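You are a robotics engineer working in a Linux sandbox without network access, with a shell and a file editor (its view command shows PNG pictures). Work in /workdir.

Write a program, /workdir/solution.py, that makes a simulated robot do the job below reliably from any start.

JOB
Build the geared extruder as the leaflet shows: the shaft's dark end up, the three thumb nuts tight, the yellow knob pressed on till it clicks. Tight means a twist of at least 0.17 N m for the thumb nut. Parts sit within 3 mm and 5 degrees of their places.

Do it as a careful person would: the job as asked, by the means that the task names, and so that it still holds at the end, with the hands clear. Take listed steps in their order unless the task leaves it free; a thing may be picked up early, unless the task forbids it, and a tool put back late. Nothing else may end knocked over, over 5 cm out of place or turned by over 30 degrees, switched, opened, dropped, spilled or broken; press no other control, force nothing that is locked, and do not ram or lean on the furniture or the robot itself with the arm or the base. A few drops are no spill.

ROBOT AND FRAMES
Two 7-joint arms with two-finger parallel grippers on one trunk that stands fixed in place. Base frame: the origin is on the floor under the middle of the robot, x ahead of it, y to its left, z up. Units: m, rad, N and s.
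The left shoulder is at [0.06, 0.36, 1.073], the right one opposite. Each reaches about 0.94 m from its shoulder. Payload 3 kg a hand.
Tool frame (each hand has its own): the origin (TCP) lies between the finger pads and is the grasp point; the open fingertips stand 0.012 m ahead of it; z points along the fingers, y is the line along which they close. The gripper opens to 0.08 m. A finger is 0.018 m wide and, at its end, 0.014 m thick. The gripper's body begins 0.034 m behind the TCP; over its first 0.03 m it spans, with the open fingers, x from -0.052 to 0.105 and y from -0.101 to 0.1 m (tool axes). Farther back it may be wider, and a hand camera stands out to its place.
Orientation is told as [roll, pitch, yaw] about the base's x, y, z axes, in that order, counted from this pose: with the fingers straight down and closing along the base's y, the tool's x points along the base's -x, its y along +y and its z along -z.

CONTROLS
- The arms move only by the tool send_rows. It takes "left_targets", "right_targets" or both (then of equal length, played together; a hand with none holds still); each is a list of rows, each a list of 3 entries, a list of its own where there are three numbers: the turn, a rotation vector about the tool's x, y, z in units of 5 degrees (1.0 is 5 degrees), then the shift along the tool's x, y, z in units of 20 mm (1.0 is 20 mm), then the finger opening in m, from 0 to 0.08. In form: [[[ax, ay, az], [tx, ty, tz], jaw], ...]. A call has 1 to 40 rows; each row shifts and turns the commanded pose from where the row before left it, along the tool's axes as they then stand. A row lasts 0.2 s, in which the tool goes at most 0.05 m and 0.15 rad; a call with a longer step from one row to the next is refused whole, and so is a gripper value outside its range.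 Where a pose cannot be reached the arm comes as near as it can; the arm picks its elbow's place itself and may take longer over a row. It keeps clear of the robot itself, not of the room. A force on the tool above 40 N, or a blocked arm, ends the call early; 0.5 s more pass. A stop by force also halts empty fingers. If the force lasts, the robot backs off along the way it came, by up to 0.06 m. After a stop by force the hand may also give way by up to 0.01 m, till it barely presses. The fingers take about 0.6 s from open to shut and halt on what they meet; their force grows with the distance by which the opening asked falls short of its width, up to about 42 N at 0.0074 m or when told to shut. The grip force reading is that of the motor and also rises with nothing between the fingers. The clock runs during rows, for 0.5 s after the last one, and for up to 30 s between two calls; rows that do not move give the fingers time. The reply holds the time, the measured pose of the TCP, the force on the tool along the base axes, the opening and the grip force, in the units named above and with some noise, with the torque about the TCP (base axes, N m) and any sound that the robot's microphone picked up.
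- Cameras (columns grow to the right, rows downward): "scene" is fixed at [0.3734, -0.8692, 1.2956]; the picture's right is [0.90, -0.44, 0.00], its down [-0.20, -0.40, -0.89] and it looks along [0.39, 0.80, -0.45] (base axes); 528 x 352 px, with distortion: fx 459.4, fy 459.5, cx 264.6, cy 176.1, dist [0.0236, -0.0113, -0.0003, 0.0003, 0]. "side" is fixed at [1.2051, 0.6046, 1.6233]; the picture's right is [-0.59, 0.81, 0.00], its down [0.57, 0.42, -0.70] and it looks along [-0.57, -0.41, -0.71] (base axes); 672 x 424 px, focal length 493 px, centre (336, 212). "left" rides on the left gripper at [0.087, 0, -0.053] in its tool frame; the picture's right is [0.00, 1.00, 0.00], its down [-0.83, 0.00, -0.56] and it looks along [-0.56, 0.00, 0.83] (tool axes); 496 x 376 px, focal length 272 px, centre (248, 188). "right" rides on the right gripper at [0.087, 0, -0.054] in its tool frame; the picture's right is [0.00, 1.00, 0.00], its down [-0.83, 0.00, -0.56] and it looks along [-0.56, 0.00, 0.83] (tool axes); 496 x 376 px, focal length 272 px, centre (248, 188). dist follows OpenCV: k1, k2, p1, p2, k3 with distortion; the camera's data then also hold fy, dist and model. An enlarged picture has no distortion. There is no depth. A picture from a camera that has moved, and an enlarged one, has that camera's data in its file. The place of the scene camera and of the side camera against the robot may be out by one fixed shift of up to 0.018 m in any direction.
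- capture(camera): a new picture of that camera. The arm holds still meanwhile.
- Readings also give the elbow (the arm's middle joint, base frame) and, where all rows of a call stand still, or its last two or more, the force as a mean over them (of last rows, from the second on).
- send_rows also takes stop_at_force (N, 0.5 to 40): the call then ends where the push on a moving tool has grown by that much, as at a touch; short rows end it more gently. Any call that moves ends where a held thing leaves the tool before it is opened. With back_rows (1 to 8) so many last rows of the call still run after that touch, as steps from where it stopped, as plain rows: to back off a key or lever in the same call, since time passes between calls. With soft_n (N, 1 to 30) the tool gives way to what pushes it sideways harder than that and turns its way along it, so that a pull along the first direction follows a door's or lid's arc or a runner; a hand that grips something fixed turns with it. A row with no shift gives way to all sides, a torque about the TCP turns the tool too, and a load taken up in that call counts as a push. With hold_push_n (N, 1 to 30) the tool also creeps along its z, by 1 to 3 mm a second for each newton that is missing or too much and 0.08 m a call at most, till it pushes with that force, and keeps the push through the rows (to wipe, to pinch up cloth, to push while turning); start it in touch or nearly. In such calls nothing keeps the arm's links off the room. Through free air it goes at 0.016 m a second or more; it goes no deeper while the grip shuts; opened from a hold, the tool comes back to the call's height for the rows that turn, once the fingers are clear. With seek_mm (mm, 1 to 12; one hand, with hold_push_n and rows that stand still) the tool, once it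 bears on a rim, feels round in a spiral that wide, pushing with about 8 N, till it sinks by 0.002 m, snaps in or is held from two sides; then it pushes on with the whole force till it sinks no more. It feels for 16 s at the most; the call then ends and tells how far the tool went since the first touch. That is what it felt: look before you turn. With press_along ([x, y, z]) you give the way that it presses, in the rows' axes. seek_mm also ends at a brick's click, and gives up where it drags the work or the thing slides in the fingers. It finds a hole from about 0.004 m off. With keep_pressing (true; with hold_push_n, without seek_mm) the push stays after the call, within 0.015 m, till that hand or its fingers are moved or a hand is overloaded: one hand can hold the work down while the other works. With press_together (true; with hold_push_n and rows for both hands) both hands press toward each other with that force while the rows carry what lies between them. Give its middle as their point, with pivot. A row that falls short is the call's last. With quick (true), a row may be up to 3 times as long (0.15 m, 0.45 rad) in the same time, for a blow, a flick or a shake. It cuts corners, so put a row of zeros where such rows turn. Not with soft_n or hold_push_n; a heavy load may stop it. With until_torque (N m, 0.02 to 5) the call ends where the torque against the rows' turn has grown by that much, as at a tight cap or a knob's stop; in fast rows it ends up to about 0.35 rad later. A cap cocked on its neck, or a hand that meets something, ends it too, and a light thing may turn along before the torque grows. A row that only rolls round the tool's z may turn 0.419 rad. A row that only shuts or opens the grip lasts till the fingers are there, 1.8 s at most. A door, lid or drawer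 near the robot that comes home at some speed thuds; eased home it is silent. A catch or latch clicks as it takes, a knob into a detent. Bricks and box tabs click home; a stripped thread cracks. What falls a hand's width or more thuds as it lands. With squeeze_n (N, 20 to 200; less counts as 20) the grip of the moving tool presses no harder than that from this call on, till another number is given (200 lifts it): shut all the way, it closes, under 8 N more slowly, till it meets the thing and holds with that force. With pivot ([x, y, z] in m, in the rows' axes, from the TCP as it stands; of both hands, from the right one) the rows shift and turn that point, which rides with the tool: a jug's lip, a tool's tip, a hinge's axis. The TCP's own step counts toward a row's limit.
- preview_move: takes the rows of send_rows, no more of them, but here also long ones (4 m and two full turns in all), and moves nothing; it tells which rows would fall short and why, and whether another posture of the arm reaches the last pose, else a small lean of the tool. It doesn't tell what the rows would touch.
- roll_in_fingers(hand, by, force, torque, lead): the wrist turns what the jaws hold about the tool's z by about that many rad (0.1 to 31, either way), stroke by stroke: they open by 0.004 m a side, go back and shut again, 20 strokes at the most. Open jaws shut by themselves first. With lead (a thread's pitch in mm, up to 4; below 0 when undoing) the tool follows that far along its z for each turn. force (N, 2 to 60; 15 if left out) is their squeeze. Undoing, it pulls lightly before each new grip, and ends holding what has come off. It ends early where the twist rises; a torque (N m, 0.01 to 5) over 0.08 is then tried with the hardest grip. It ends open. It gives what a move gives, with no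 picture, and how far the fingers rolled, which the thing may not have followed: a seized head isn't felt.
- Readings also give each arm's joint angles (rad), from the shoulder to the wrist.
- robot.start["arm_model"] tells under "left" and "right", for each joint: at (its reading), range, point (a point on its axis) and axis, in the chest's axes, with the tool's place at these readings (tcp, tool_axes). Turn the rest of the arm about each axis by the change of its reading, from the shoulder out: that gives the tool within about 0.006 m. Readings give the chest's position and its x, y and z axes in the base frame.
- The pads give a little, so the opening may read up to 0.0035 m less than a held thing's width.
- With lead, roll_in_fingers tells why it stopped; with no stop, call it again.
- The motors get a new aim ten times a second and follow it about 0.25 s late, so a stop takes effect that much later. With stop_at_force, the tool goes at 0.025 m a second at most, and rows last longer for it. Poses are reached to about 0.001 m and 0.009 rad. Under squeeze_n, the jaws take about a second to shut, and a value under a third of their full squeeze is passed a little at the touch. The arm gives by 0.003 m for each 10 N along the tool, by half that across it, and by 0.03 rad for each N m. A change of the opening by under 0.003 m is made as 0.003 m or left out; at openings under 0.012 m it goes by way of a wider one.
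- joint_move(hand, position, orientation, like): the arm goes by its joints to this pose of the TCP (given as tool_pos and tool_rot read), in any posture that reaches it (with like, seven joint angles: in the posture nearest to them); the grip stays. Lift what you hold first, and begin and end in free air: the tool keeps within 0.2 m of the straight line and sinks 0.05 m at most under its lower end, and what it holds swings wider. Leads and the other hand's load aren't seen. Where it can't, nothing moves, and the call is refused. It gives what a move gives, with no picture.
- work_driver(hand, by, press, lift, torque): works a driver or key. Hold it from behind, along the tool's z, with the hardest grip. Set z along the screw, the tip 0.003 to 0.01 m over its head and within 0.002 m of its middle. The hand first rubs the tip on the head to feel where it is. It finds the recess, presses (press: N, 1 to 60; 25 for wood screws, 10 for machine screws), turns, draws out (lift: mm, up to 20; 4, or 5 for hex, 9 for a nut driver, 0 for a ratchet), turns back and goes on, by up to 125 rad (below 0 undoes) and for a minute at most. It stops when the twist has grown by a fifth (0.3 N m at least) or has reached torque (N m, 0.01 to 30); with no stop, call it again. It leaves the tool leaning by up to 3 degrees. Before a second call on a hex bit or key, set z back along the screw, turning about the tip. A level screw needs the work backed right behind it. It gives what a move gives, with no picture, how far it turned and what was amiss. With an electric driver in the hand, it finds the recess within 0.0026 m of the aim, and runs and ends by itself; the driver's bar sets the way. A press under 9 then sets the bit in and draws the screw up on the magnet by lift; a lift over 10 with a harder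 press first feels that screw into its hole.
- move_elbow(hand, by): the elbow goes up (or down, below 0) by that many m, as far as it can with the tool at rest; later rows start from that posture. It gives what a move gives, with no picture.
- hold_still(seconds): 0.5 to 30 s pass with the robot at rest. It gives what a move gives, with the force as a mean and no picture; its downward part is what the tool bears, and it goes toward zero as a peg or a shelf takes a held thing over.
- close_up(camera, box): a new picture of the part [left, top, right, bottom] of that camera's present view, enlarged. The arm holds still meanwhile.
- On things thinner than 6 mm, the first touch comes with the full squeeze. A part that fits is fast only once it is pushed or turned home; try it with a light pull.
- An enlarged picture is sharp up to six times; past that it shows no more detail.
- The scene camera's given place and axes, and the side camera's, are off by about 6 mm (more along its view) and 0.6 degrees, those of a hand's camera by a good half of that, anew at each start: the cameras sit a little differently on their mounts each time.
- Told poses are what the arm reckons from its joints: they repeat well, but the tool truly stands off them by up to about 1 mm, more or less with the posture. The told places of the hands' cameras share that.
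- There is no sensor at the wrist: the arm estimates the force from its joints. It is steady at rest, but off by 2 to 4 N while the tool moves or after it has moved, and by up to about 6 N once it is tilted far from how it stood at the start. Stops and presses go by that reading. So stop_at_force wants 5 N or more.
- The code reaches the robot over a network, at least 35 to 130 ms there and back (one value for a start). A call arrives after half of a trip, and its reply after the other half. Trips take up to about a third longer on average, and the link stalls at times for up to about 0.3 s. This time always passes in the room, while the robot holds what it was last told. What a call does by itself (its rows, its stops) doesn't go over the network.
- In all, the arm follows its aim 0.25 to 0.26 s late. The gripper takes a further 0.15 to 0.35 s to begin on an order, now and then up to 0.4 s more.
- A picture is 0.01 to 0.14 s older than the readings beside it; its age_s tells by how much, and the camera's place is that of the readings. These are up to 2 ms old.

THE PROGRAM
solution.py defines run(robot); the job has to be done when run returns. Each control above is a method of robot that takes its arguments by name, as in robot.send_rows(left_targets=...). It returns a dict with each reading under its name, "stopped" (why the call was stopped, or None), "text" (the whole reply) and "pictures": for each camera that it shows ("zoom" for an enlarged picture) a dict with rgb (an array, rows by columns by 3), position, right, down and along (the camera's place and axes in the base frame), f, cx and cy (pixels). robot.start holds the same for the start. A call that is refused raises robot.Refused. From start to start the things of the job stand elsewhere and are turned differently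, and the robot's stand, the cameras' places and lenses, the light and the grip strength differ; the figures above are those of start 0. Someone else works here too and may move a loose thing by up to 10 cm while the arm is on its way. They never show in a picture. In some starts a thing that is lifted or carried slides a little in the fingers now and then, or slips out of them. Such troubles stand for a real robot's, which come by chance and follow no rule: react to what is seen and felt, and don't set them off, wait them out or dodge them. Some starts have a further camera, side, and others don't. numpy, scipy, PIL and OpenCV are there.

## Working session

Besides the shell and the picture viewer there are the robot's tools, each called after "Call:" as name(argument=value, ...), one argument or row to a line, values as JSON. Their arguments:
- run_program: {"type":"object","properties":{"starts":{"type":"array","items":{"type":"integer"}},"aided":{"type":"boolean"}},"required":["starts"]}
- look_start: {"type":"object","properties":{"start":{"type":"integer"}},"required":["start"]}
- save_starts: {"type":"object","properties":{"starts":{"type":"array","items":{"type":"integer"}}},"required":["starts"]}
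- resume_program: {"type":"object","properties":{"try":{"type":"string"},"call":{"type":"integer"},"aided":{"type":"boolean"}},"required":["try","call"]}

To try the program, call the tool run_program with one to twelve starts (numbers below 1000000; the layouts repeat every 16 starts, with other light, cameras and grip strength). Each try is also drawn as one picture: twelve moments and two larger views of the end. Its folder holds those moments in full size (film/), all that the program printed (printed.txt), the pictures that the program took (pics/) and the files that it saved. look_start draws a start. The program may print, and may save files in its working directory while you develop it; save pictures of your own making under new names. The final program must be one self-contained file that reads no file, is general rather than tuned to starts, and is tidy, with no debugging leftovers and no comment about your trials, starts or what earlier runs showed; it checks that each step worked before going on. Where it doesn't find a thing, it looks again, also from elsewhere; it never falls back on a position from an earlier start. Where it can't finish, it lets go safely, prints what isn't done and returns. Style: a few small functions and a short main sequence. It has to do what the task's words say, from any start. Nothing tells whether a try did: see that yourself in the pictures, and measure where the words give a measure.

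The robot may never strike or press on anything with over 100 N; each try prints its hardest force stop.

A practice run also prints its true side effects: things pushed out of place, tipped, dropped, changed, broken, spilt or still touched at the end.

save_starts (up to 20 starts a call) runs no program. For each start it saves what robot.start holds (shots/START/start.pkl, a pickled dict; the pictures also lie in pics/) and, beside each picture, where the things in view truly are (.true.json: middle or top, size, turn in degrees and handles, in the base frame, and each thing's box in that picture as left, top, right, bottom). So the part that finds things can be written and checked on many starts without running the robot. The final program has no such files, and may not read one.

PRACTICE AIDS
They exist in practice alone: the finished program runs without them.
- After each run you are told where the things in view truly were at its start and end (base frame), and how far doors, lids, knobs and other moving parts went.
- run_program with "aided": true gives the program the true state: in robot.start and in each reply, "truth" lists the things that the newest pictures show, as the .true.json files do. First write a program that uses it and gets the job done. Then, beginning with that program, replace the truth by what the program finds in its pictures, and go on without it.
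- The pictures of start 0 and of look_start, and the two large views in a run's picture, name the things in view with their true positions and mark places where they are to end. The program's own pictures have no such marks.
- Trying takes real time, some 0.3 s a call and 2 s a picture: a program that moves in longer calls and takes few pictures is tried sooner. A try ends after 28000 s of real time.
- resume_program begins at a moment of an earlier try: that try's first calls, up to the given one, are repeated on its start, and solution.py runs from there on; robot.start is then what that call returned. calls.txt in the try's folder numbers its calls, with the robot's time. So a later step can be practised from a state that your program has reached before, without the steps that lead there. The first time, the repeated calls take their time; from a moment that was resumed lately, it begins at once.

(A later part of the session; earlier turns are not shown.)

```bash
cd /workdir; cat solution.py; wc -l dev/*.py; cat dev/geo.py dev/arm.py
```

```text
import sys; sys.path.insert(0,'/workdir/dev')
from dbg import drive
def run(robot):
    drive(robot, tries=6, minutes=170)
   165 dev/arm.py
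   159 dev/bench.py
    44 dev/campaign1.py
    35 dev/campaign2.py
   132 dev/dbg.py
   274 dev/geo.py
    16 dev/inh.py
    86 dev/kit.py
    66 dev/lib.py
    23 dev/m_base.py
    35 dev/m_fing.py
    32 dev/m_he.py
    50 dev/m_parts.py
    25 dev/meas.py
    12 dev/ortho.py
   110 dev/plan.py
   173 dev/sight.py
    24 dev/st.py
    19 dev/t_cov.py
    12 dev/t_dbg.py
    13 dev/t_edge.py
    11 dev/t_ex.py
    26 dev/t_hand.py
    21 dev/t_inh.py
    25 dev/t_insp.py
    25 dev/t_loc.py
     9 dev/t_log.py
    10 dev/t_one.py
    36 dev/t_plan.py
    26 dev/t_pose.py
    18 dev/t_push.py
    18 dev/t_scan.py
    22 dev/t_sep.py
    16 dev/t_spots.py
    17 dev/t_surv.py
    11 dev/t_table.py
    12 dev/t_trk.py
    30 dev/t_tune.py
    15 dev/t_why.py
    14 dev/truthy.py
   537 dev/work.py
  2404 total
from collections import namedtuple
from contextlib import suppress
from functools import cache
from itertools import chain, product

import cv2
import numpy as np
from numpy.linalg import inv, norm
from scipy.spatial.transform import Rotation

MM = 1e-3
X, Y, Z = np.eye(3)


def unit(v):
    return v / (norm(v, axis=-1, keepdims=True) + 1e-12)


def pose(at=(0, 0, 0), turn=(0, 0, 0)):
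    T = np.eye(4)
    turn = np.asarray(turn, float)
    T[:3, :3] = turn if turn.ndim == 2 else Rotation.from_rotvec(turn).as_matrix()
    T[:3, 3] = at
    return T


def apply(T, points):
    return points @ T[:3, :3].T + T[:3, 3]


def turn_of(T):
    return Rotation.from_matrix(T[:3, :3]).as_rotvec()


def nudged(T, step):
    return pose(T[:3, 3] + step[:3], Rotation.from_rotvec(step[3:]).as_matrix() @ T[:3, :3])


def gap_between(A, B):
    return np.r_[B[:3, 3] - A[:3, 3], turn_of(B @ inv(A))]


def ring(n=32, radii=(1,), phases=None):
    phases = np.arange(len(radii)) / len(radii) if phases is None else np.array(phases)
    a = 2 * np.pi * (np.arange(n)[:, None] + phases).ravel() / n
    return np.tile(radii, n)[:, None] * np.c_[np.cos(a), np.sin(a)]


def hull(*discs):
    points = np.vstack([ring(24) * r + (x, y) for x, y, r in discs]).astype(np.float32)
    return cv2.convexHull(points)[:, 0].astype(float)


FACETS = np.vstack([np.c_[ring(24), np.zeros(24)], Z, -Z])


def lathe(profile, outline=ring(), at=(0, 0, 0), turn=(0, 0, 0), solid=True):
    T = pose(np.array(at) * MM, turn)
    local = np.array([np.c_[outline * r, np.full(len(outline), z)] for r, z in profile]) * MM
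    V = apply(T, local)
    W = np.roll(V, -1, 1)
    N = unit(np.cross(W[:-1] - V[1:], W[1:] - V[:-1]))
    edges = np.vstack([np.concatenate(e, -1).reshape(-1, 12) for e in (
        (V[1:-1], W[1:-1], N[:-1], N[1:]), (V[:-1], V[1:], np.roll(N, 1, 1), N))])
    normals = FACETS @ T[:3, :3].T
    planes = np.c_[normals, -(V.reshape(-1, 3) @ normals.T).max(0)]
    return edges[np.sum(edges[:, 6:9] * edges[:, 9:], 1) < 0.9999], planes if solid else None


def tube(r, z0, z1, bore=0, edge=0, lead=0, **place):
    mouth = [(0, z0)] if not bore else [(bore, (z0 + z1) / 2), (bore, z0 + lead), (bore + lead, z0)]
    half = mouth + [(r - edge, z0), (r, z0 + edge)]
    return lathe(list(dict.fromkeys(half + [(a, z0 + z1 - z) for a, z in half[::-1]][:-1])) + [(half[0][0], z0 + z1 - half[0][1])], **place)


def slab(outline, z0, z1, **place):
    middle = outline.mean(0)
    at = np.array(place.pop("at", (0, 0, 0))) + pose(turn=place.get("turn", (0, 0, 0)))[:3, :2] @ middle
    return lathe([(0, z0), (1, z0), (1, z1), (0, z1)], outline - middle, at, **place)


def box(x0, x1, y0, y1, z0, z1, **place):
    return slab(np.array([(x0, y0), (x1, y0), (x1, y1), (x0, y1)], float), z0, z1, **place)


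def mark(r, z, side=1, **place):
    return lathe([(r + .01, z), (r, z), (r, z - .01 * side)][::side], solid=False, **place)


def depth_in(planes, points):
    return -(planes[..., :3] @ points.T + planes[..., 3:]).max(1)


def cloud_of(pieces, pitch=5 * MM):
    points = []
    for edges, planes in pieces:
        if planes is not None:
            low, high = edges[:, :3].min(0), edges[:, :3].max(0)
            count = int(norm(edges[:, 3:6] - edges[:, :3], axis=1).max() / (pitch / 3)) + 2
            top = np.mgrid[low[0]:high[0]:pitch, low[1]:high[1]:pitch, high[2] - 1e-5:high[2]:1].reshape(3, -1).T
            points += [np.linspace(edges[:, :3], edges[:, 3:6], count).reshape(-1, 3), top[depth_in(planes[None], top)[0] > 0]]
    points = np.vstack(points)
    points = points[np.argsort(-points[:, 2] - norm(points[:, :2], axis=1) / 2)]
    return points[np.unique(np.floor(points / (pitch / 2)), axis=0, return_index=True)[1]]


def shape_of(*pieces, spacing=1.0):
    rows = []
    for edges, own in pieces:
        a, b = edges[:, :3], edges[:, 3:6]
        length = norm(b - a, axis=1)
        count = np.ceil(length / (spacing * MM)).astype(int)
        k = np.repeat(np.arange(len(a)), count)
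        share = (np.arange(len(k)) - (np.cumsum(count) - count)[k] + .5) / count[k]
        p, n1, n2 = a[k] + (b - a)[k] * share[:, None], edges[k, 6:9], edges[k, 9:]
        keep = np.ones(len(k), bool)
        others = np.array([q for _, q in pieces if q is not None and q is not own])
        if own is not None and len(others):
            u, v, w = ((depth_in(others, p + .2 * MM * unit(d)) > 0).any(0) for d in (n1 - n2, n2 - n1, n1 + n2))
            keep = np.where(np.sum(n1 * n2, 1) > .8, ~w, (w == (u | v)) & ~(u & v))
        rows.append(np.c_[p, unit(b - a)[k], n1, n2, length[k] / count[k] / MM][keep])
    return Shape(np.vstack(rows), np.array([p for _, p in pieces if p is not None]))


def joined(members):
    rows = [np.c_[apply(T, s.points), s.tangents @ T[:3, :3].T, s.n1 @ T[:3, :3].T, s.n2 @ T[:3, :3].T, s.weights] for s, T in members]
    return Shape(np.vstack(rows), np.vstack([s.planes @ inv(T) for s, T in members]))


class Shape:
    def __init__(self, rows, planes):
        self.planes = planes
        self.points, self.tangents, self.n1, self.n2 = np.split(rows[:, :12], 4, 1)
        self.weights = rows[:, 12]
        self.sharp = np.sum(self.n1 * self.n2, 1) < .8
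        self.middle = (self.points.min(0) + self.points.max(0)) / 2
        self.radius = norm(self.points - self.middle, axis=1).max()

    def hides(self, points, eye, grow):
        start = (self.planes[..., :3] @ points.T + self.planes[..., 3:] - grow).astype(np.float32)
        end = (self.planes[..., :3] @ eye + self.planes[..., 3] - grow).astype(np.float32)[..., None]
        t = start / (start - end + 1e-12)
        enter = np.where(start > 0, np.where(end > 0, 2, t), 0).max(1)
        leave = np.where(end > 0, t, 1).min(1)
        return (enter < leave).any(0)

    def seen_from(self, eye):
        ray = eye - self.points
        f1, f2 = np.sum(ray * self.n1, 1) > 0, np.sum(ray * self.n2, 1) > 0
        k = np.flatnonzero((f1 != f2) | (self.sharp & f1))
        return k[~self.hides(self.points[k], eye, -.9 * MM)]


def distinct(pixels):
    pixels = np.rint(pixels).astype(np.int32)
    _, first, back = np.unique(pixels @ (1, 2 ** 20), return_index=True, return_inverse=True)
    return pixels[first], back


class View:
    def __init__(self, picture, T):
        self.rgb, self.T, self.f = picture["rgb"], T, picture["f"]
        self.centre = np.array([picture["cx"], picture["cy"]]) - .5
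        self.log = cv2.GaussianBlur(np.log(self.rgb.astype(np.float32) + 20), (0, 0), .8)
        self.blockers, self.grains = [], {}

    def shift(self, T):
        self.T, self.blockers = T @ self.T, [(shape, T @ S) for shape, S in self.blockers]

    def project(self, points):
        q = apply(inv(self.T), points)
        return self.centre + self.f * q[..., :2] / np.maximum(q[..., 2:], MM)

    def holds(self, uv, margin=3):
        return np.all((uv >= margin) & (uv < np.array(self.rgb.shape[1::-1]) - 1 - margin), -1)

    def outline(self, shape, T, others=()):
        eye = self.T[:3, 3]
        k = shape.seen_from(apply(inv(T), eye))
        k = k[self.holds(self.project(apply(T, shape.points[k])))]
        for other, S in [*(b for b in self.blockers if b[0] is not shape), *others]:
            k = k[~other.hides(apply(inv(S) @ T, shape.points[k]), apply(inv(S), eye), .4 * MM)]
        points = apply(T, shape.points[k])
        uv = self.project(points)
        along = self.project(points + MM * shape.tangents[k] @ T[:3, :3].T) - uv
        return k, uv, unit(along), shape.weights[k] * norm(along, axis=1) * norm(points - eye, axis=1) / (self.f * MM)

    def colours(self, shape, T):
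        eye, middle = self.T[:3, 3], apply(T, shape.middle)
        behind = middle + shape.radius * (unit(middle - eye) + grid((1, 1, 0), .08) @ self.T[:3, :3].T)
        uv = self.project(behind)
        u, v = np.rint(uv[shape.hides(apply(inv(T), behind), apply(inv(T), eye), -.7 * MM) & self.holds(uv)]).astype(int).T
        return self.log[v, u]

    def grain(self, shrink):
        if shrink not in self.grains:
            small = cv2.blur(self.log, (shrink | 1, shrink | 1))[::shrink, ::shrink]
            small = cv2.GaussianBlur(small, (0, 0), .7)
            slope = (cv2.Sobel(small, -1, 1, 0) + 1j * cv2.Sobel(small, -1, 0, 1)) / 8
            self.grains[shrink] = np.pad((slope ** 2).sum(2) / ((abs(slope) ** 2).sum(2) + .04 ** 2), 1).astype(np.complex64)
        return self.grains[shrink]

    def match(self, shape, T, shifts, blur, others=()):
        _, uv, along, weight = self.outline(shape, T, others)
        middle = apply(T, shape.middle)
        shrink = max(1, round(blur * self.f / norm(middle - self.T[:3, 3])))
        grain = self.grain(shrink)
        cells, cell = distinct(uv / shrink)
        moves, move = distinct((self.project(middle + shifts) - self.project(middle)) / shrink)
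        template = np.zeros(len(cells), np.complex64)
        np.add.at(template, cell, weight * (along @ (1, -1j)) ** 2)
        column, row = ((moves[:, k, None] + cells[:, k] + 1).clip(0, grain.shape[1 - k] - 1) for k in range(2))
        return -(grain.take(row * grain.shape[1] + column) @ template).real[move], weight.sum()

    def edges_across(self, uv, along, reach):
        across = np.c_[-along[:, 1], along[:, 0]]
        s = np.arange(-reach - 4, reach + 5)
        line = uv[:, None] + s[:, None] * across[:, None]
        grids = [(line + t * along[:, None]).astype(np.float32) for t in (-2, 0, 2)]
        strip = sum(cv2.remap(self.log, g, None, cv2.INTER_LINEAR, borderMode=cv2.BORDER_REPLICATE) for g in grids) / 3
        g = norm(strip[:, 2:] - strip[:, :-2], axis=2)
        left, mid, right = g[:, 2:-4], g[:, 3:-3], g[:, 4:-2]
        peak = (mid > left) & (mid >= right)
        offset = s[4:-4] + np.where(peak, .5 * (right - left) / (2 * mid - left - right + 1e-9), 0)
        height = mid - np.minimum(g[:, :-6], g[:, 6:])
        return across, offset, peak * height ** 2 / (height ** 2 + .055 ** 2) * (height > .025)


def normal_terms(view, shape, T, blur, others=()):
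    k, uv, along, weight = view.outline(shape, T, others)
    if len(k) < 5:
        return np.zeros((0, 7)), np.zeros(0), np.zeros(0), 0, 0
    points = apply(T, shape.points[k])
    q = apply(inv(view.T), points)
    scale = view.f / q[:, 2]
    sigma = max(1., blur * np.median(scale))
    across, offset, strength = view.edges_across(uv, along, int(2.5 * sigma + 1))
    share = strength * np.exp(-.5 * (offset / sigma) ** 2)
    mass = share.sum(1)
    miss = (share * offset).sum(1) / (mass + 1e-9) / scale
    normal = np.c_[across, -np.sum(across * q[:, :2], 1) / q[:, 2]] @ view.T[:3, :3].T
    swelling = np.sum(normal * (points - apply(T, shape.middle)), 1) / shape.radius
    J = np.c_[normal, np.cross(points - T[:3, 3], normal), swelling]
    w = weight * mass / (mass + .3) / (sigma / scale + .3 * MM) ** 2
    facing = weight * (across @ ring(12)[:6].T).T ** 4
    weakest = np.min(facing @ share.max(1) / (facing.sum(1) + 1e-9))
    return J, miss, w, weakest * weight.sum(), weight.sum()


def fit(views, shape, T, spread, blurs, others=(), anchor=None):
    prior = T if anchor is None else pose(anchor, T[:3, :3])
    for blur in blurs:
        gap = np.r_[gap_between(T, prior), 0]
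        A = np.diag(np.maximum(np.r_[np.repeat(spread, 6 // len(spread)), .15 * MM], abs(gap) / 2) ** -2.)
        b, found, total = A @ gap, 0, 0
        for view in views:
            J, miss, w, hit, length = normal_terms(view, shape, T, blur * MM, others)
            A, b = A + J.T @ (J * w[:, None]), b + J.T @ (w * miss)
            found, total = found + hit, total + length
        T = nudged(T, np.linalg.solve(A, b)[:6])
    return T, found / (total + 1e-9)


def grid(reach, step):
    axes = [np.arange(-int(r / step), int(r / step) + 1) * step for r in reach]
    return np.stack(np.meshgrid(*axes), -1).reshape(-1, 3)


def ranked(views, shape, guesses, reach, blur, others=()):
    shifts, found = grid(reach, blur), []
    for T in guesses:
        hits, length = map(sum, zip(*(view.match(shape, T, shifts, blur, others) for view in views)))
        found.append((hits.max() / np.sqrt(length + 10), pose(shifts[hits.argmax()]) @ T))
    return sorted(found, key=lambda item: -item[0])
from geo import *
from dbg import note  #D

UPPER_ARM, FOREARM, FOREARM_BEND, WRIST_OFFSET, WRIST_HEIGHT = .3266, .3928, .2116, .088, .207
FINGERS_DOWN = np.diag([-1., 1., -1., 1.])
FINGERTIP = 12.4 * MM
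STILL = [[0, 0, 0], [0, 0, 0]]
FINGER = [(9, 14.2, -6.5, 12.4), (9.5, 17.5, -12, -6.5), (10, 21.5, -18, -12), (11, 27, -34, -18)]
BODY = [(-17.5, 17.5, -102, 102, -55, -33.8), (-30, 30, -102, 102, -110, -55), (-52, -28, -18, 18, -85, -44.5),
        (0, 70, -17, 17, -110, -60), (70, 112, -22, 22, -90, -50), (-55, 55, -55, 55, -260, -105)]


def dot(a, b):
    return np.sum(a * b, -1, keepdims=True)


def camera_pose(picture):
    axes = np.c_[picture["right"], picture["down"], picture["along"]]
    return pose(picture["position"], Rotation.from_matrix(axes).as_matrix())


def hand_boxes(jaw):
    w = jaw / 2 / MM
    finger = [(-x, x, w, w + y, z0, z1) for x, y, z0, z1 in FINGER]
    return np.array(finger + BODY).reshape(-1, 3, 2) * MM


def hand_corners(jaw):
    corners = np.array([c for spans in hand_boxes(jaw) for c in product(*spans)])
    return np.vstack([corners, corners * (1, -1, 1)])


def hand_clearance(tools, jaw, points, enough=.01):
    lowest = (tools[:, 2, :3] @ hand_corners(jaw).T + tools[:, 2, 3:]).min()
    points = points[points[:, 2] > lowest - enough].astype(np.float32)
    back = inv(tools).astype(np.float32)
    x, y, z = (back[:, k, :3] @ points.T + back[:, k, 3:] for k in range(3))
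    y, gap = abs(y), np.full(len(tools), enough)
    for (x0, x1), (y0, y1), (z0, z1) in hand_boxes(jaw).tolist():
        outside = np.maximum(np.maximum(abs(x - (x0 + x1) / 2) - (x1 - x0) / 2, abs(y - (y0 + y1) / 2) - (y1 - y0) / 2),
                             abs(z - (z0 + z1) / 2) - (z1 - z0) / 2)
        gap = np.minimum(gap, outside.min(1, initial=enough))
    return gap


class Arm:
    def __init__(self, robot, name):
        self.robot, self.name, self.reading = robot, name, robot.start
        self.side = 1 if name == "left" else -1
        self.shoulder = np.add(robot.start["chest position"], robot.start["arm_model"][name]["point"][0])
        self.jaw = float(min(.08, self.width))
        self.lens = robot.start["pictures"][name]
        self.mount = inv(self.tool) @ camera_pose(self.lens)
        self.trim, self.aim, self.clicks = np.eye(4), self.tool, 0

    @property
    def tool(self):
        turn = Rotation.from_euler("xyz", self.reading[self.name + "_tool_rot"]).as_matrix()
        return pose(self.reading[self.name + "_tool_pos"], turn) @ FINGERS_DOWN

    @property
    def width(self):
        return self.reading[self.name + "_width"]

    @property
    def is_twisted(self):
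        return abs(self.reading[self.name + "_joint angles"][2]) > 1.2

    def call(self, control, **args):
        reply = getattr(self.robot, control)(**args)
        if self.name + "_tool_pos" in reply:
            self.reading = reply
        self.clicks += any("heard" in line and ("snap" in line or "click" in line) for line in reply["text"].splitlines())
        return reply

    def wrist(self, at, axis):
        centre = at - WRIST_HEIGHT * axis
        forearm = centre - self.shoulder
        for _ in range(4):
            back = unit(dot(forearm, axis) * axis - forearm)
            span = centre + WRIST_OFFSET * back - self.shoulder
            d = norm(span, axis=-1, keepdims=True)
            dip = np.arccos(np.clip((d * d + FOREARM ** 2 - UPPER_ARM ** 2) / (2 * d * FOREARM), -1, 1)) + FOREARM_BEND
            forearm = np.cos(dip) * span / d + np.sin(dip) * unit(dot(span / d, Z) * span / d - Z)
        return back, d[..., 0], np.arctan2(-dot(forearm, back), dot(forearm, axis))[..., 0]

    def posture(self, T):
        back, stretch, bend = self.wrist(T[..., :3, 3], T[..., :3, 2])
        spin = self.side * np.arctan2(dot(back, T[..., :3, 1]), dot(back, T[..., :3, 0]))[..., 0]
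        return stretch, bend, (spin + 3.93) % (2 * np.pi) - 3.93

    def strain(self, T):
        stretch, bend, spin = self.posture(T)
        over = np.array([(stretch - .68) / .034, (.55 - bend) / .27, (abs(spin + .785) - 2.1) / .4]).clip(0)
        return np.where(over.max(0) < 1, (over ** 2).sum(0), np.inf)

    def posed(self, at, axis, spin):
        axis = unit(axis)
        back = self.wrist(np.asarray(at, float), axis)[0]
        return pose(at, np.c_[back, np.cross(axis, back), axis]) @ pose(turn=-self.side * spin * Z)

    def path(self, A, B, step):
        spins = self.posture(np.array([A, B]))[2]
        gap = gap_between(A, B)
        count = max(norm(gap[:3]) / step, np.hypot(spins[1] - spins[0], norm(B[:3, 2] - A[:3, 2])) / min(.4, 5 * step))
        shares = np.linspace(0, 1, int(count) + 2)[1:]
        if norm(gap[3:]) < .5:
            return [nudged(A, s * gap) for s in shares]
        return [self.posed(A[:3, 3] + s * (B - A)[:3, 3], A[:3, 2] + s * (B - A)[:3, 2], spins[0] + s * (spins[1] - spins[0])) for s in shares]

    def rows(self, poses, stretch=1):
        rows = []
        for T in poses:
            step = gap_between(self.aim, T)
            count = int(max(norm(step[:3]) / .048, norm(step[3:]) / .145) / stretch) + 1
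            for _ in range(count):
                shift, turn = step.reshape(2, 3) @ self.aim[:3, :3] / count
                rows.append([(turn / np.radians(5)).tolist(), (shift / .02).tolist(), self.jaw])
                self.aim = nudged(self.aim, step / count)
        return rows

    def send(self, rows, steer=True, **options):
        for k in range(0, len(rows), 40):
            stopped = self.call("send_rows", **{self.name + "_targets": rows[k:k + 40]}, **options)["stopped"]
            if stopped:
                break
        error = gap_between(self.aim, self.tool)
        astray = "hold_push_n" in options or norm(error[:3]) > .002 or norm(error[3:]) > .02
        self.aim = nudged(self.aim, error * (1 if stopped or astray and steer else .4 * steer * any(row[:2] != STILL for row in rows)))
        return stopped

    def move(self, *goals, step=.04, **options):
        ends = [self.aim, *goals]
        return self.send(self.rows([T for A, B in zip(ends, goals) for T in self.path(A, B, step)]), **options)

    def press(self, force, poses=None):
        down = (-self.aim[2, :3]).tolist()
        return self.send(self.rows(poses or [self.aim] * 3), hold_push_n=force, press_along=down)

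    def shove(self, force, free=0):
        inward = .15 * unit((self.shoulder - self.aim[:3, 3]) * (1, 1, 0))
        poses = [pose(inward * max(0, d - free) - d * Z) @ self.aim for d in np.arange(2 * MM, free + .03, 2 * MM)]
        return self.send(self.rows(poses), stop_at_force=force)

    def wait(self, rows=2, **options):
        return self.send([STILL + [self.jaw]] * rows, **options)

    def grip(self, jaw, **options):
        self.jaw = float(np.clip(jaw, 0, .08))
        return self.wait(1, **options)

    def untwist(self):
        where, turn, joints = (self.reading[self.name + key] for key in ("_tool_pos", "_tool_rot", "_joint angles"))
        with suppress(self.robot.Refused):
            self.call("joint_move", hand=self.name, position=where, orientation=turn, like=[0, .3, 0, 1.9, 0, 1, joints[6]])
            self.aim = self.tool

    def picture(self, points):
        height, width = self.lens["rgb"].shape[:2]
        size = np.array([width, height])
        uv = View(self.lens, self.tool @ self.mount @ self.trim).project(points)
        half = size / 2 * np.clip((np.ptp(uv, axis=0) / size).max(), 1 / 6, 1)
        middle = np.clip((uv.min(0) + uv.max(0)) / 2, half, size - half)
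        box = [int(round(v)) for v in (*(middle - half), *(middle + half))]
        return self.call("close_up", camera=self.name, box=box)["pictures"]["zoom"]
```

```bash
cd /workdir; cat dev/kit.py dev/plan.py
```

```text
from geo import *

POSTS = [(24, 28), (24, -28), (-62, 0)]
POST_TOP, SHAFT_TOP, BOARD_TOP, TABLE_TOP = 52.7, 56, -49, -58
Grip = namedtuple("Grip", "x y bottom top width heading")


def rotations(count):
    return np.array([pose(turn=2 * np.pi * k / count * Z) for k in range(count)])


class Kind:
    def __init__(self, name, tint, *pieces, grips=(), count=1, spins=48, reversible=False, mirrors=False):
        self.name, self.tint, self.count = name, np.array(tint), count
        self.tint_spread = (.24 if mirrors else .13, .13 + .15 * tint[1], .4)
        self.shape, self.grips = shape_of(*pieces), [Grip(*grip) for grip in grips]
        self.spins, self.reversible = rotations(spins), reversible
        self.phases = rotations(4 * spins)[:4 if 1 < spins < 48 else 1]
        self.height = self.shape.points[:, 2].max()
        self.cloud = cloud_of(pieces)
        if len(self.phases) > 1:
            rim = pieces[0][0][:, :3] / MM
            pieces = tube(norm(rim[:, :2], axis=1).mean(), rim[:, 2].min(), rim[:, 2].max()), *pieces[1:]
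        self.rough = shape_of(*pieces, spacing=2)
        leans = np.radians(range(0, 91 if reversible else 181 if spins > 1 else 360, 15))
        self.attitudes = np.vstack([rotations(max(1, round(24 * np.sin(a))) if spins > 1 else 24) @ self.resting(pose(turn=a * Y)) for a in leans])
        foot = norm(self.shape.points[self.shape.points[:, 2] < .3 * MM, :2], axis=1).max() if spins > 1 else 0
        self.tipping = np.arctan(foot / (.6 * self.height))

    def resting(self, T):
        return pose(-np.r_[apply(T, self.shape.middle)[:2], apply(T, self.shape.points)[:, 2].min()]) @ T

    def likeness(self, colours):
        tint = colours @ np.array([[1, 0, 0], [-1, 1, 1], [0, -1, 0]], np.float32)
        return np.exp(-.5 * np.sum(((tint - self.tint) / self.tint_spread) ** 2, -1))


def lobed(n, r, depth):
    return ring(n, r - depth * np.sin(np.pi * np.arange(0, 48, n) / 48) ** 2)


def toothed(n, tip, root):
    return ring(n, (root, tip, tip, root), (-.32, -.1, .1, .32))


def stud(r, z0, z1, edge, at):
    return lathe([(0, z0), (r, z0), (r, z1 - edge), (r - edge, z1), (0, z1)], ring(16), at=(*at, 0))


def cover_arm(x, y):
    return slab(hull((3, 0, 9), (np.hypot(x, y), 0, 9)), 0, 9, turn=np.arctan2(y, x) * Z), mark(3.3, 9, at=(x, y, 0))


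def idler_end(side):
    outlet = dict(at=(-16, 0, 22.6), turn=-side * np.pi / 2 * X)
    return (tube(6.95, 0, 36.6, 3.3, lead=.8, at=(0, 28 * side, 0)), box(-20.9, -3, 28 * side - 4.9, 28 * side + 4.9, 17, 27.6),
            slab(ring(6, phases=[.5]) * 4.2, 32.9, 37.1, **outlet), tube(2.75, 37.1, 39.9, **outlet))


BASE = Kind("base", (-.62, 0, 4.9), slab(hull(*[(x, y, 10) for x, y in POSTS], (-57, 22, 0), (-57, -22, 0)), -9, 0), mark(11.2, 0),
            *[stud(2.8, 0, POST_TOP, 1, at) for at in POSTS], tube(5.1, 0, 1, at=(-35, 0, 0)), stud(2.5, 1, 21, .8, (-35, 0)), spins=1)
BEARING = Kind("bearing", (.35, .11, 4.5), tube(11, 0, 7, 4.15, .25, .6), mark(5.8, 7), mark(9.3, 7), mark(5.8, 0, -1), mark(9.3, 0, -1),
               grips=[(0, 0, 0, 7, 22, 0)], count=3, reversible=True)
SHAFT = Kind("shaft", (.03, .14, 4.2), tube(3.9, 0, 62, edge=.9), mark(3.92, 54), grips=[(0, 0, 30, 62, 7.8, 0)], mirrors=True)
GEAR = Kind("large gear", (.58, .56, 4.6), slab(toothed(35, 27.4, 24.5), 0, 8.2), tube(9.8, 8.2, 16, 4.1, lead=.8),
            grips=[(0, 0, 8.2, 16, 19.6, 0), (0, 0, 0, 8.2, 54.6, 0)], spins=35)
PINION = Kind("pinion", (.19, .88, 4.6), slab(toothed(11, 9.7, 6.9), 0, 8.2), tube(7, 8.2, 18, 2.7, lead=.7), grips=[(0, 0, 8.2, 18, 14, a) for a in (0, 11, 22)], spins=11)
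ROLLER = Kind("brass roller", (.24, .7, 4.4), tube(7, 0, 11, 4.15, lead=.9), grips=[(0, 0, 0, 11, 14, 0)], reversible=True)
SLEEVE = Kind("nylon sleeve", (.08, .12, 4.8), tube(7, 0, 8, 4.1, lead=.9), grips=[(0, 0, 0, 8, 14, 0)], reversible=True)
SPACER = Kind("long spacer", (.05, .13, 4.6), tube(7, 0, 36.6, 3.3, lead=.8), grips=[(0, 0, 0, 36.6, 14, 0)], reversible=True, mirrors=True)
IDLER = Kind("idler bridge", (.55, .5, 4.55), box(-6.9, 6, -23, 23, 12, 16.6), tube(6, 16.6, 18.4, at=(-4.3, 0, 0)), stud(3.9, 18.4, 27.9, 1, (-4.3, 0)),
             *idler_end(1), *idler_end(-1), spins=1,
             grips=[(0, 0, 0, 36.6, 69.9, a) for a in (0, 180)] + [(0, y, 0, 36.6, 13.9, a) for y in (28, -28) for a in range(0, 360, 30)])
COVER = Kind("cover", (-.62, 0, 4.95), tube(17, 0, 9), mark(11.2, 9), *[piece for at in POSTS for piece in cover_arm(*at)], spins=1,
             grips=[(*unit(np.array(at)) * 31, 0, 9, 18, np.degrees(np.arctan2(at[1], at[0])) + a) for at in POSTS for a in (0, 180)])
NUT = Kind("thumb nut", (.05, .08, 3.95), slab(lobed(12, 12, 1), 4.9, 13.9), tube(6.9, 0, 4.9), mark(4.6, 13.9), grips=[(0, 0, 4.9, 13.9, 23.4, 15)], count=3, spins=12)
KNOB = Kind("knob", (.18, .92, 4.95), slab(lobed(8, 13.55, 1.95), 8, 17), tube(8, 0, 8), grips=[(0, 0, 8, 17, 25.2, 22.5)], spins=8)
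KINDS = [COVER, GEAR, IDLER, KNOB, BEARING, NUT, PINION, ROLLER, SLEEVE, SHAFT, SPACER]

HOLDERS = [(-140, -50, 7, 6), (-200, -50, 7, 6), (-260, -50, 7, 6), (-320, -50, 10, 16), (-310, 60, 6, 6), (-310, 5, 6, 6), (-225, 25, 12, 6),
           (-145, 15, 6, 6), (110, 18, 3, 8), (110, -38, 3, 8), (175, -50, 3, 8)]
BOARD = box(-362, 338, -106, 124, TABLE_TOP, BOARD_TOP)
JIG = [BOARD, box(-57, -13, -22, 22, BOARD_TOP, -9), box(171, 180, 26, 54, BOARD_TOP, BOARD_TOP + 10), box(243, 253, 5, 75, BOARD_TOP, BOARD_TOP + 10),
       *[tube(r, BOARD_TOP, BOARD_TOP + h, at=(x, y, 0)) for x, y, r, h in HOLDERS],
       *[tube(3, BOARD_TOP, BOARD_TOP + 12, at=(x, y, 0)) for x, y, _, _ in HOLDERS], *[tube(6, BOARD_TOP, -9, at=(*at, 0)) for at in POSTS[:2]]]
JIG_CLOUD, FIXTURES = cloud_of(JIG), [shape_of(piece, spacing=50) for piece in JIG[1:]]
from arm import *
from kit import *

GAP, LEAFLET = 1.8 * MM, .16
PITCHES = np.radians([0, 180] + [sign * a for a in (4, 8, 12, 16, 22, 29, 36, 44, 52, *range(62, 175, 11)) for sign in (1, -1)])
DEPTHS = (1.5, 2.7, 3.4, 4.2, 5.3, 7, 8.3, 9.5, 11, 13, 15, 18, 25)
FLIP = pose(turn=np.pi * X)
Grasp = namedtuple("Grasp", "cost tool width")
Plan = namedtuple("Plan", "cost arm grasp start goal")


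def raised(T, height):
    return pose(height * Z) @ T


def turned(T, angle, about):
    return pose(about, angle * Z) @ pose(-about) @ T


def tilt_of(T):
    return np.arccos(np.clip(T[..., 2, 2], -1, 1))


def crowding(gap, least=.7 * MM):
    return np.where(gap > least, (2 * MM / np.maximum(gap, .5 * MM)) ** 2, np.inf)


def grip_top(grip):
    return pose(np.array([grip.x, grip.y, grip.top]) * MM, np.radians(grip.heading) * Z)


@cache
def grasps_of(kind, grip, pitch):
    top, lean = grip_top(grip), pose(turn=pitch * Y) @ FINGERS_DOWN @ pose(-FINGERTIP * Z)
    shifts = product(np.arange(-7.5, 8, 2.5), [0], 9 * abs(np.sin(pitch)) - np.array(DEPTHS))
    tools = top @ np.array([pose(np.array(shift) * MM) for shift in shifts]) @ lean
    line = apply(top, -np.arange(.125, grip.top - grip.bottom, .25)[:, None] * Z * MM)
    found = []
    for tool, gap in zip(tools, hand_clearance(tools, grip.width * MM + 2 * GAP, kind.cloud)):
        across, _, along = apply(inv(tool), line).T / MM
        held = (abs(across) < 8.5) & (along > -5) & (along < 12.4)
        if held.sum() >= 11 and along[held].min() < 10:
            cover = (18 / held.sum()) ** 2 + (2 / (12.4 - along[held].min())) ** 2 + (across[held].mean() / 7) ** 2
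            lever = norm(apply(inv(tool), kind.shape.middle)[:2]) / .02
            found.append(Grasp(float(cover + crowding(gap) / 2 + lever), tool, grip.width * MM))
    return sorted(found, key=lambda grasp: grasp.cost)


def alike(kind, T):
    poses = T @ kind.spins
    return np.vstack([poses, poses @ pose(kind.height * Z) @ FLIP]) if kind.reversible else poses


class Room:
    def __init__(self, board, things, near):
        points = np.vstack([apply(board, JIG_CLOUD), *[apply(t.T, t.kind.cloud) for t in things]])
        distance = norm(points[:, :2] - near[:2], axis=1)
        self.board, self.points = board, points[(distance < .06) | (distance < .2) & (np.arange(len(points)) % 3 == 0)]

    def clearance(self, tools, jaw, enough=.008):
        local = inv(self.board) @ tools
        x, y, z = (local[:, :3, :3] @ hand_corners(jaw).T + local[:, :3, 3:]).transpose(1, 0, 2)
        height = z - TABLE_TOP * MM
        leaflet = np.where(height < .32, LEAFLET + .4 * height - y, 1)
        return np.minimum(hand_clearance(tools, jaw, self.points, enough), np.min([height, leaflet, .65 - abs(x)], (0, 2)))

    def cheapest(self, tools, jaw, costs, limit, least=.7 * MM):
        order = np.argsort(costs)
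        best, choice = limit, None
        for k in np.array_split(order, len(order) // 12 + 1):
            k = k[costs[k] < best]
            total = costs[k] + crowding(self.clearance(tools[k], jaw), least) if len(k) else []
            for j in np.argsort(total):
                way_out = np.array([raised(tools[k[j]], h) for h in (.005, .012, .025, .04, .06)])
                if total[j] < best and self.clearance(way_out, jaw).min() > least:
                    best, choice = total[j], k[j]
        return best, choice


def effort(arm, tools, lean=.6, twist=0):
    costs = ((np.pi - tilt_of(tools)) / lean) ** 2 + (tools[:, 2, 1] / .15) ** 2
    fair = (tools[:, 2, 2] < -.45) & (abs(tools[:, 2, 1]) < .45)
    if fair.any():
        twisted = tools[fair]
        twisted[:, :3, :3] = pose(turn=twist * Z)[:3, :3] @ twisted[:, :3, :3]
        costs[fair] += arm.strain(np.array([tools[fair], raised(tools[fair], .06), twisted])).max(0)
    return np.where(fair, costs, np.inf)


def best_plan(arms, kind, starts, here, goals, goal_costs, there, twist=0, limit=40):
    def efforts(arm, tool):
        return effort(arm, starts @ tool, .75), goal_costs + effort(arm, goals @ tool, .55, twist)

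    ways = []
    for grip, pitch, arm in product(kind.grips, PITCHES, arms):
        picks, places = efforts(arm, grip_top(grip) @ pose(turn=pitch * Y) @ FINGERS_DOWN @ pose(-.01 * Z))
        ways.append((picks.min() + places.min(), arm, grip, pitch))
    best = Plan(limit, None, None, None, None)
    for least, arm, grip, pitch in sorted(ways, key=lambda way: way[0]):
        for grasp in grasps_of(kind, grip, pitch) if least < best.cost else ():
            jaw, spare = grasp.width + 2 * GAP, best.cost - grasp.cost
            if least >= spare:
                break
            picks, places = efforts(arm, grasp.tool)
            pick_cost, start = here.cheapest(starts @ grasp.tool, jaw, picks, spare - places.min())
            if start is not None:
                place_cost, goal = there.cheapest(goals @ grasp.tool, jaw, places, spare - pick_cost)
                if goal is not None:
                    best = Plan(grasp.cost + pick_cost + place_cost, arm, grasp, starts[start], goals[goal])
    return best if best.arm else None
```

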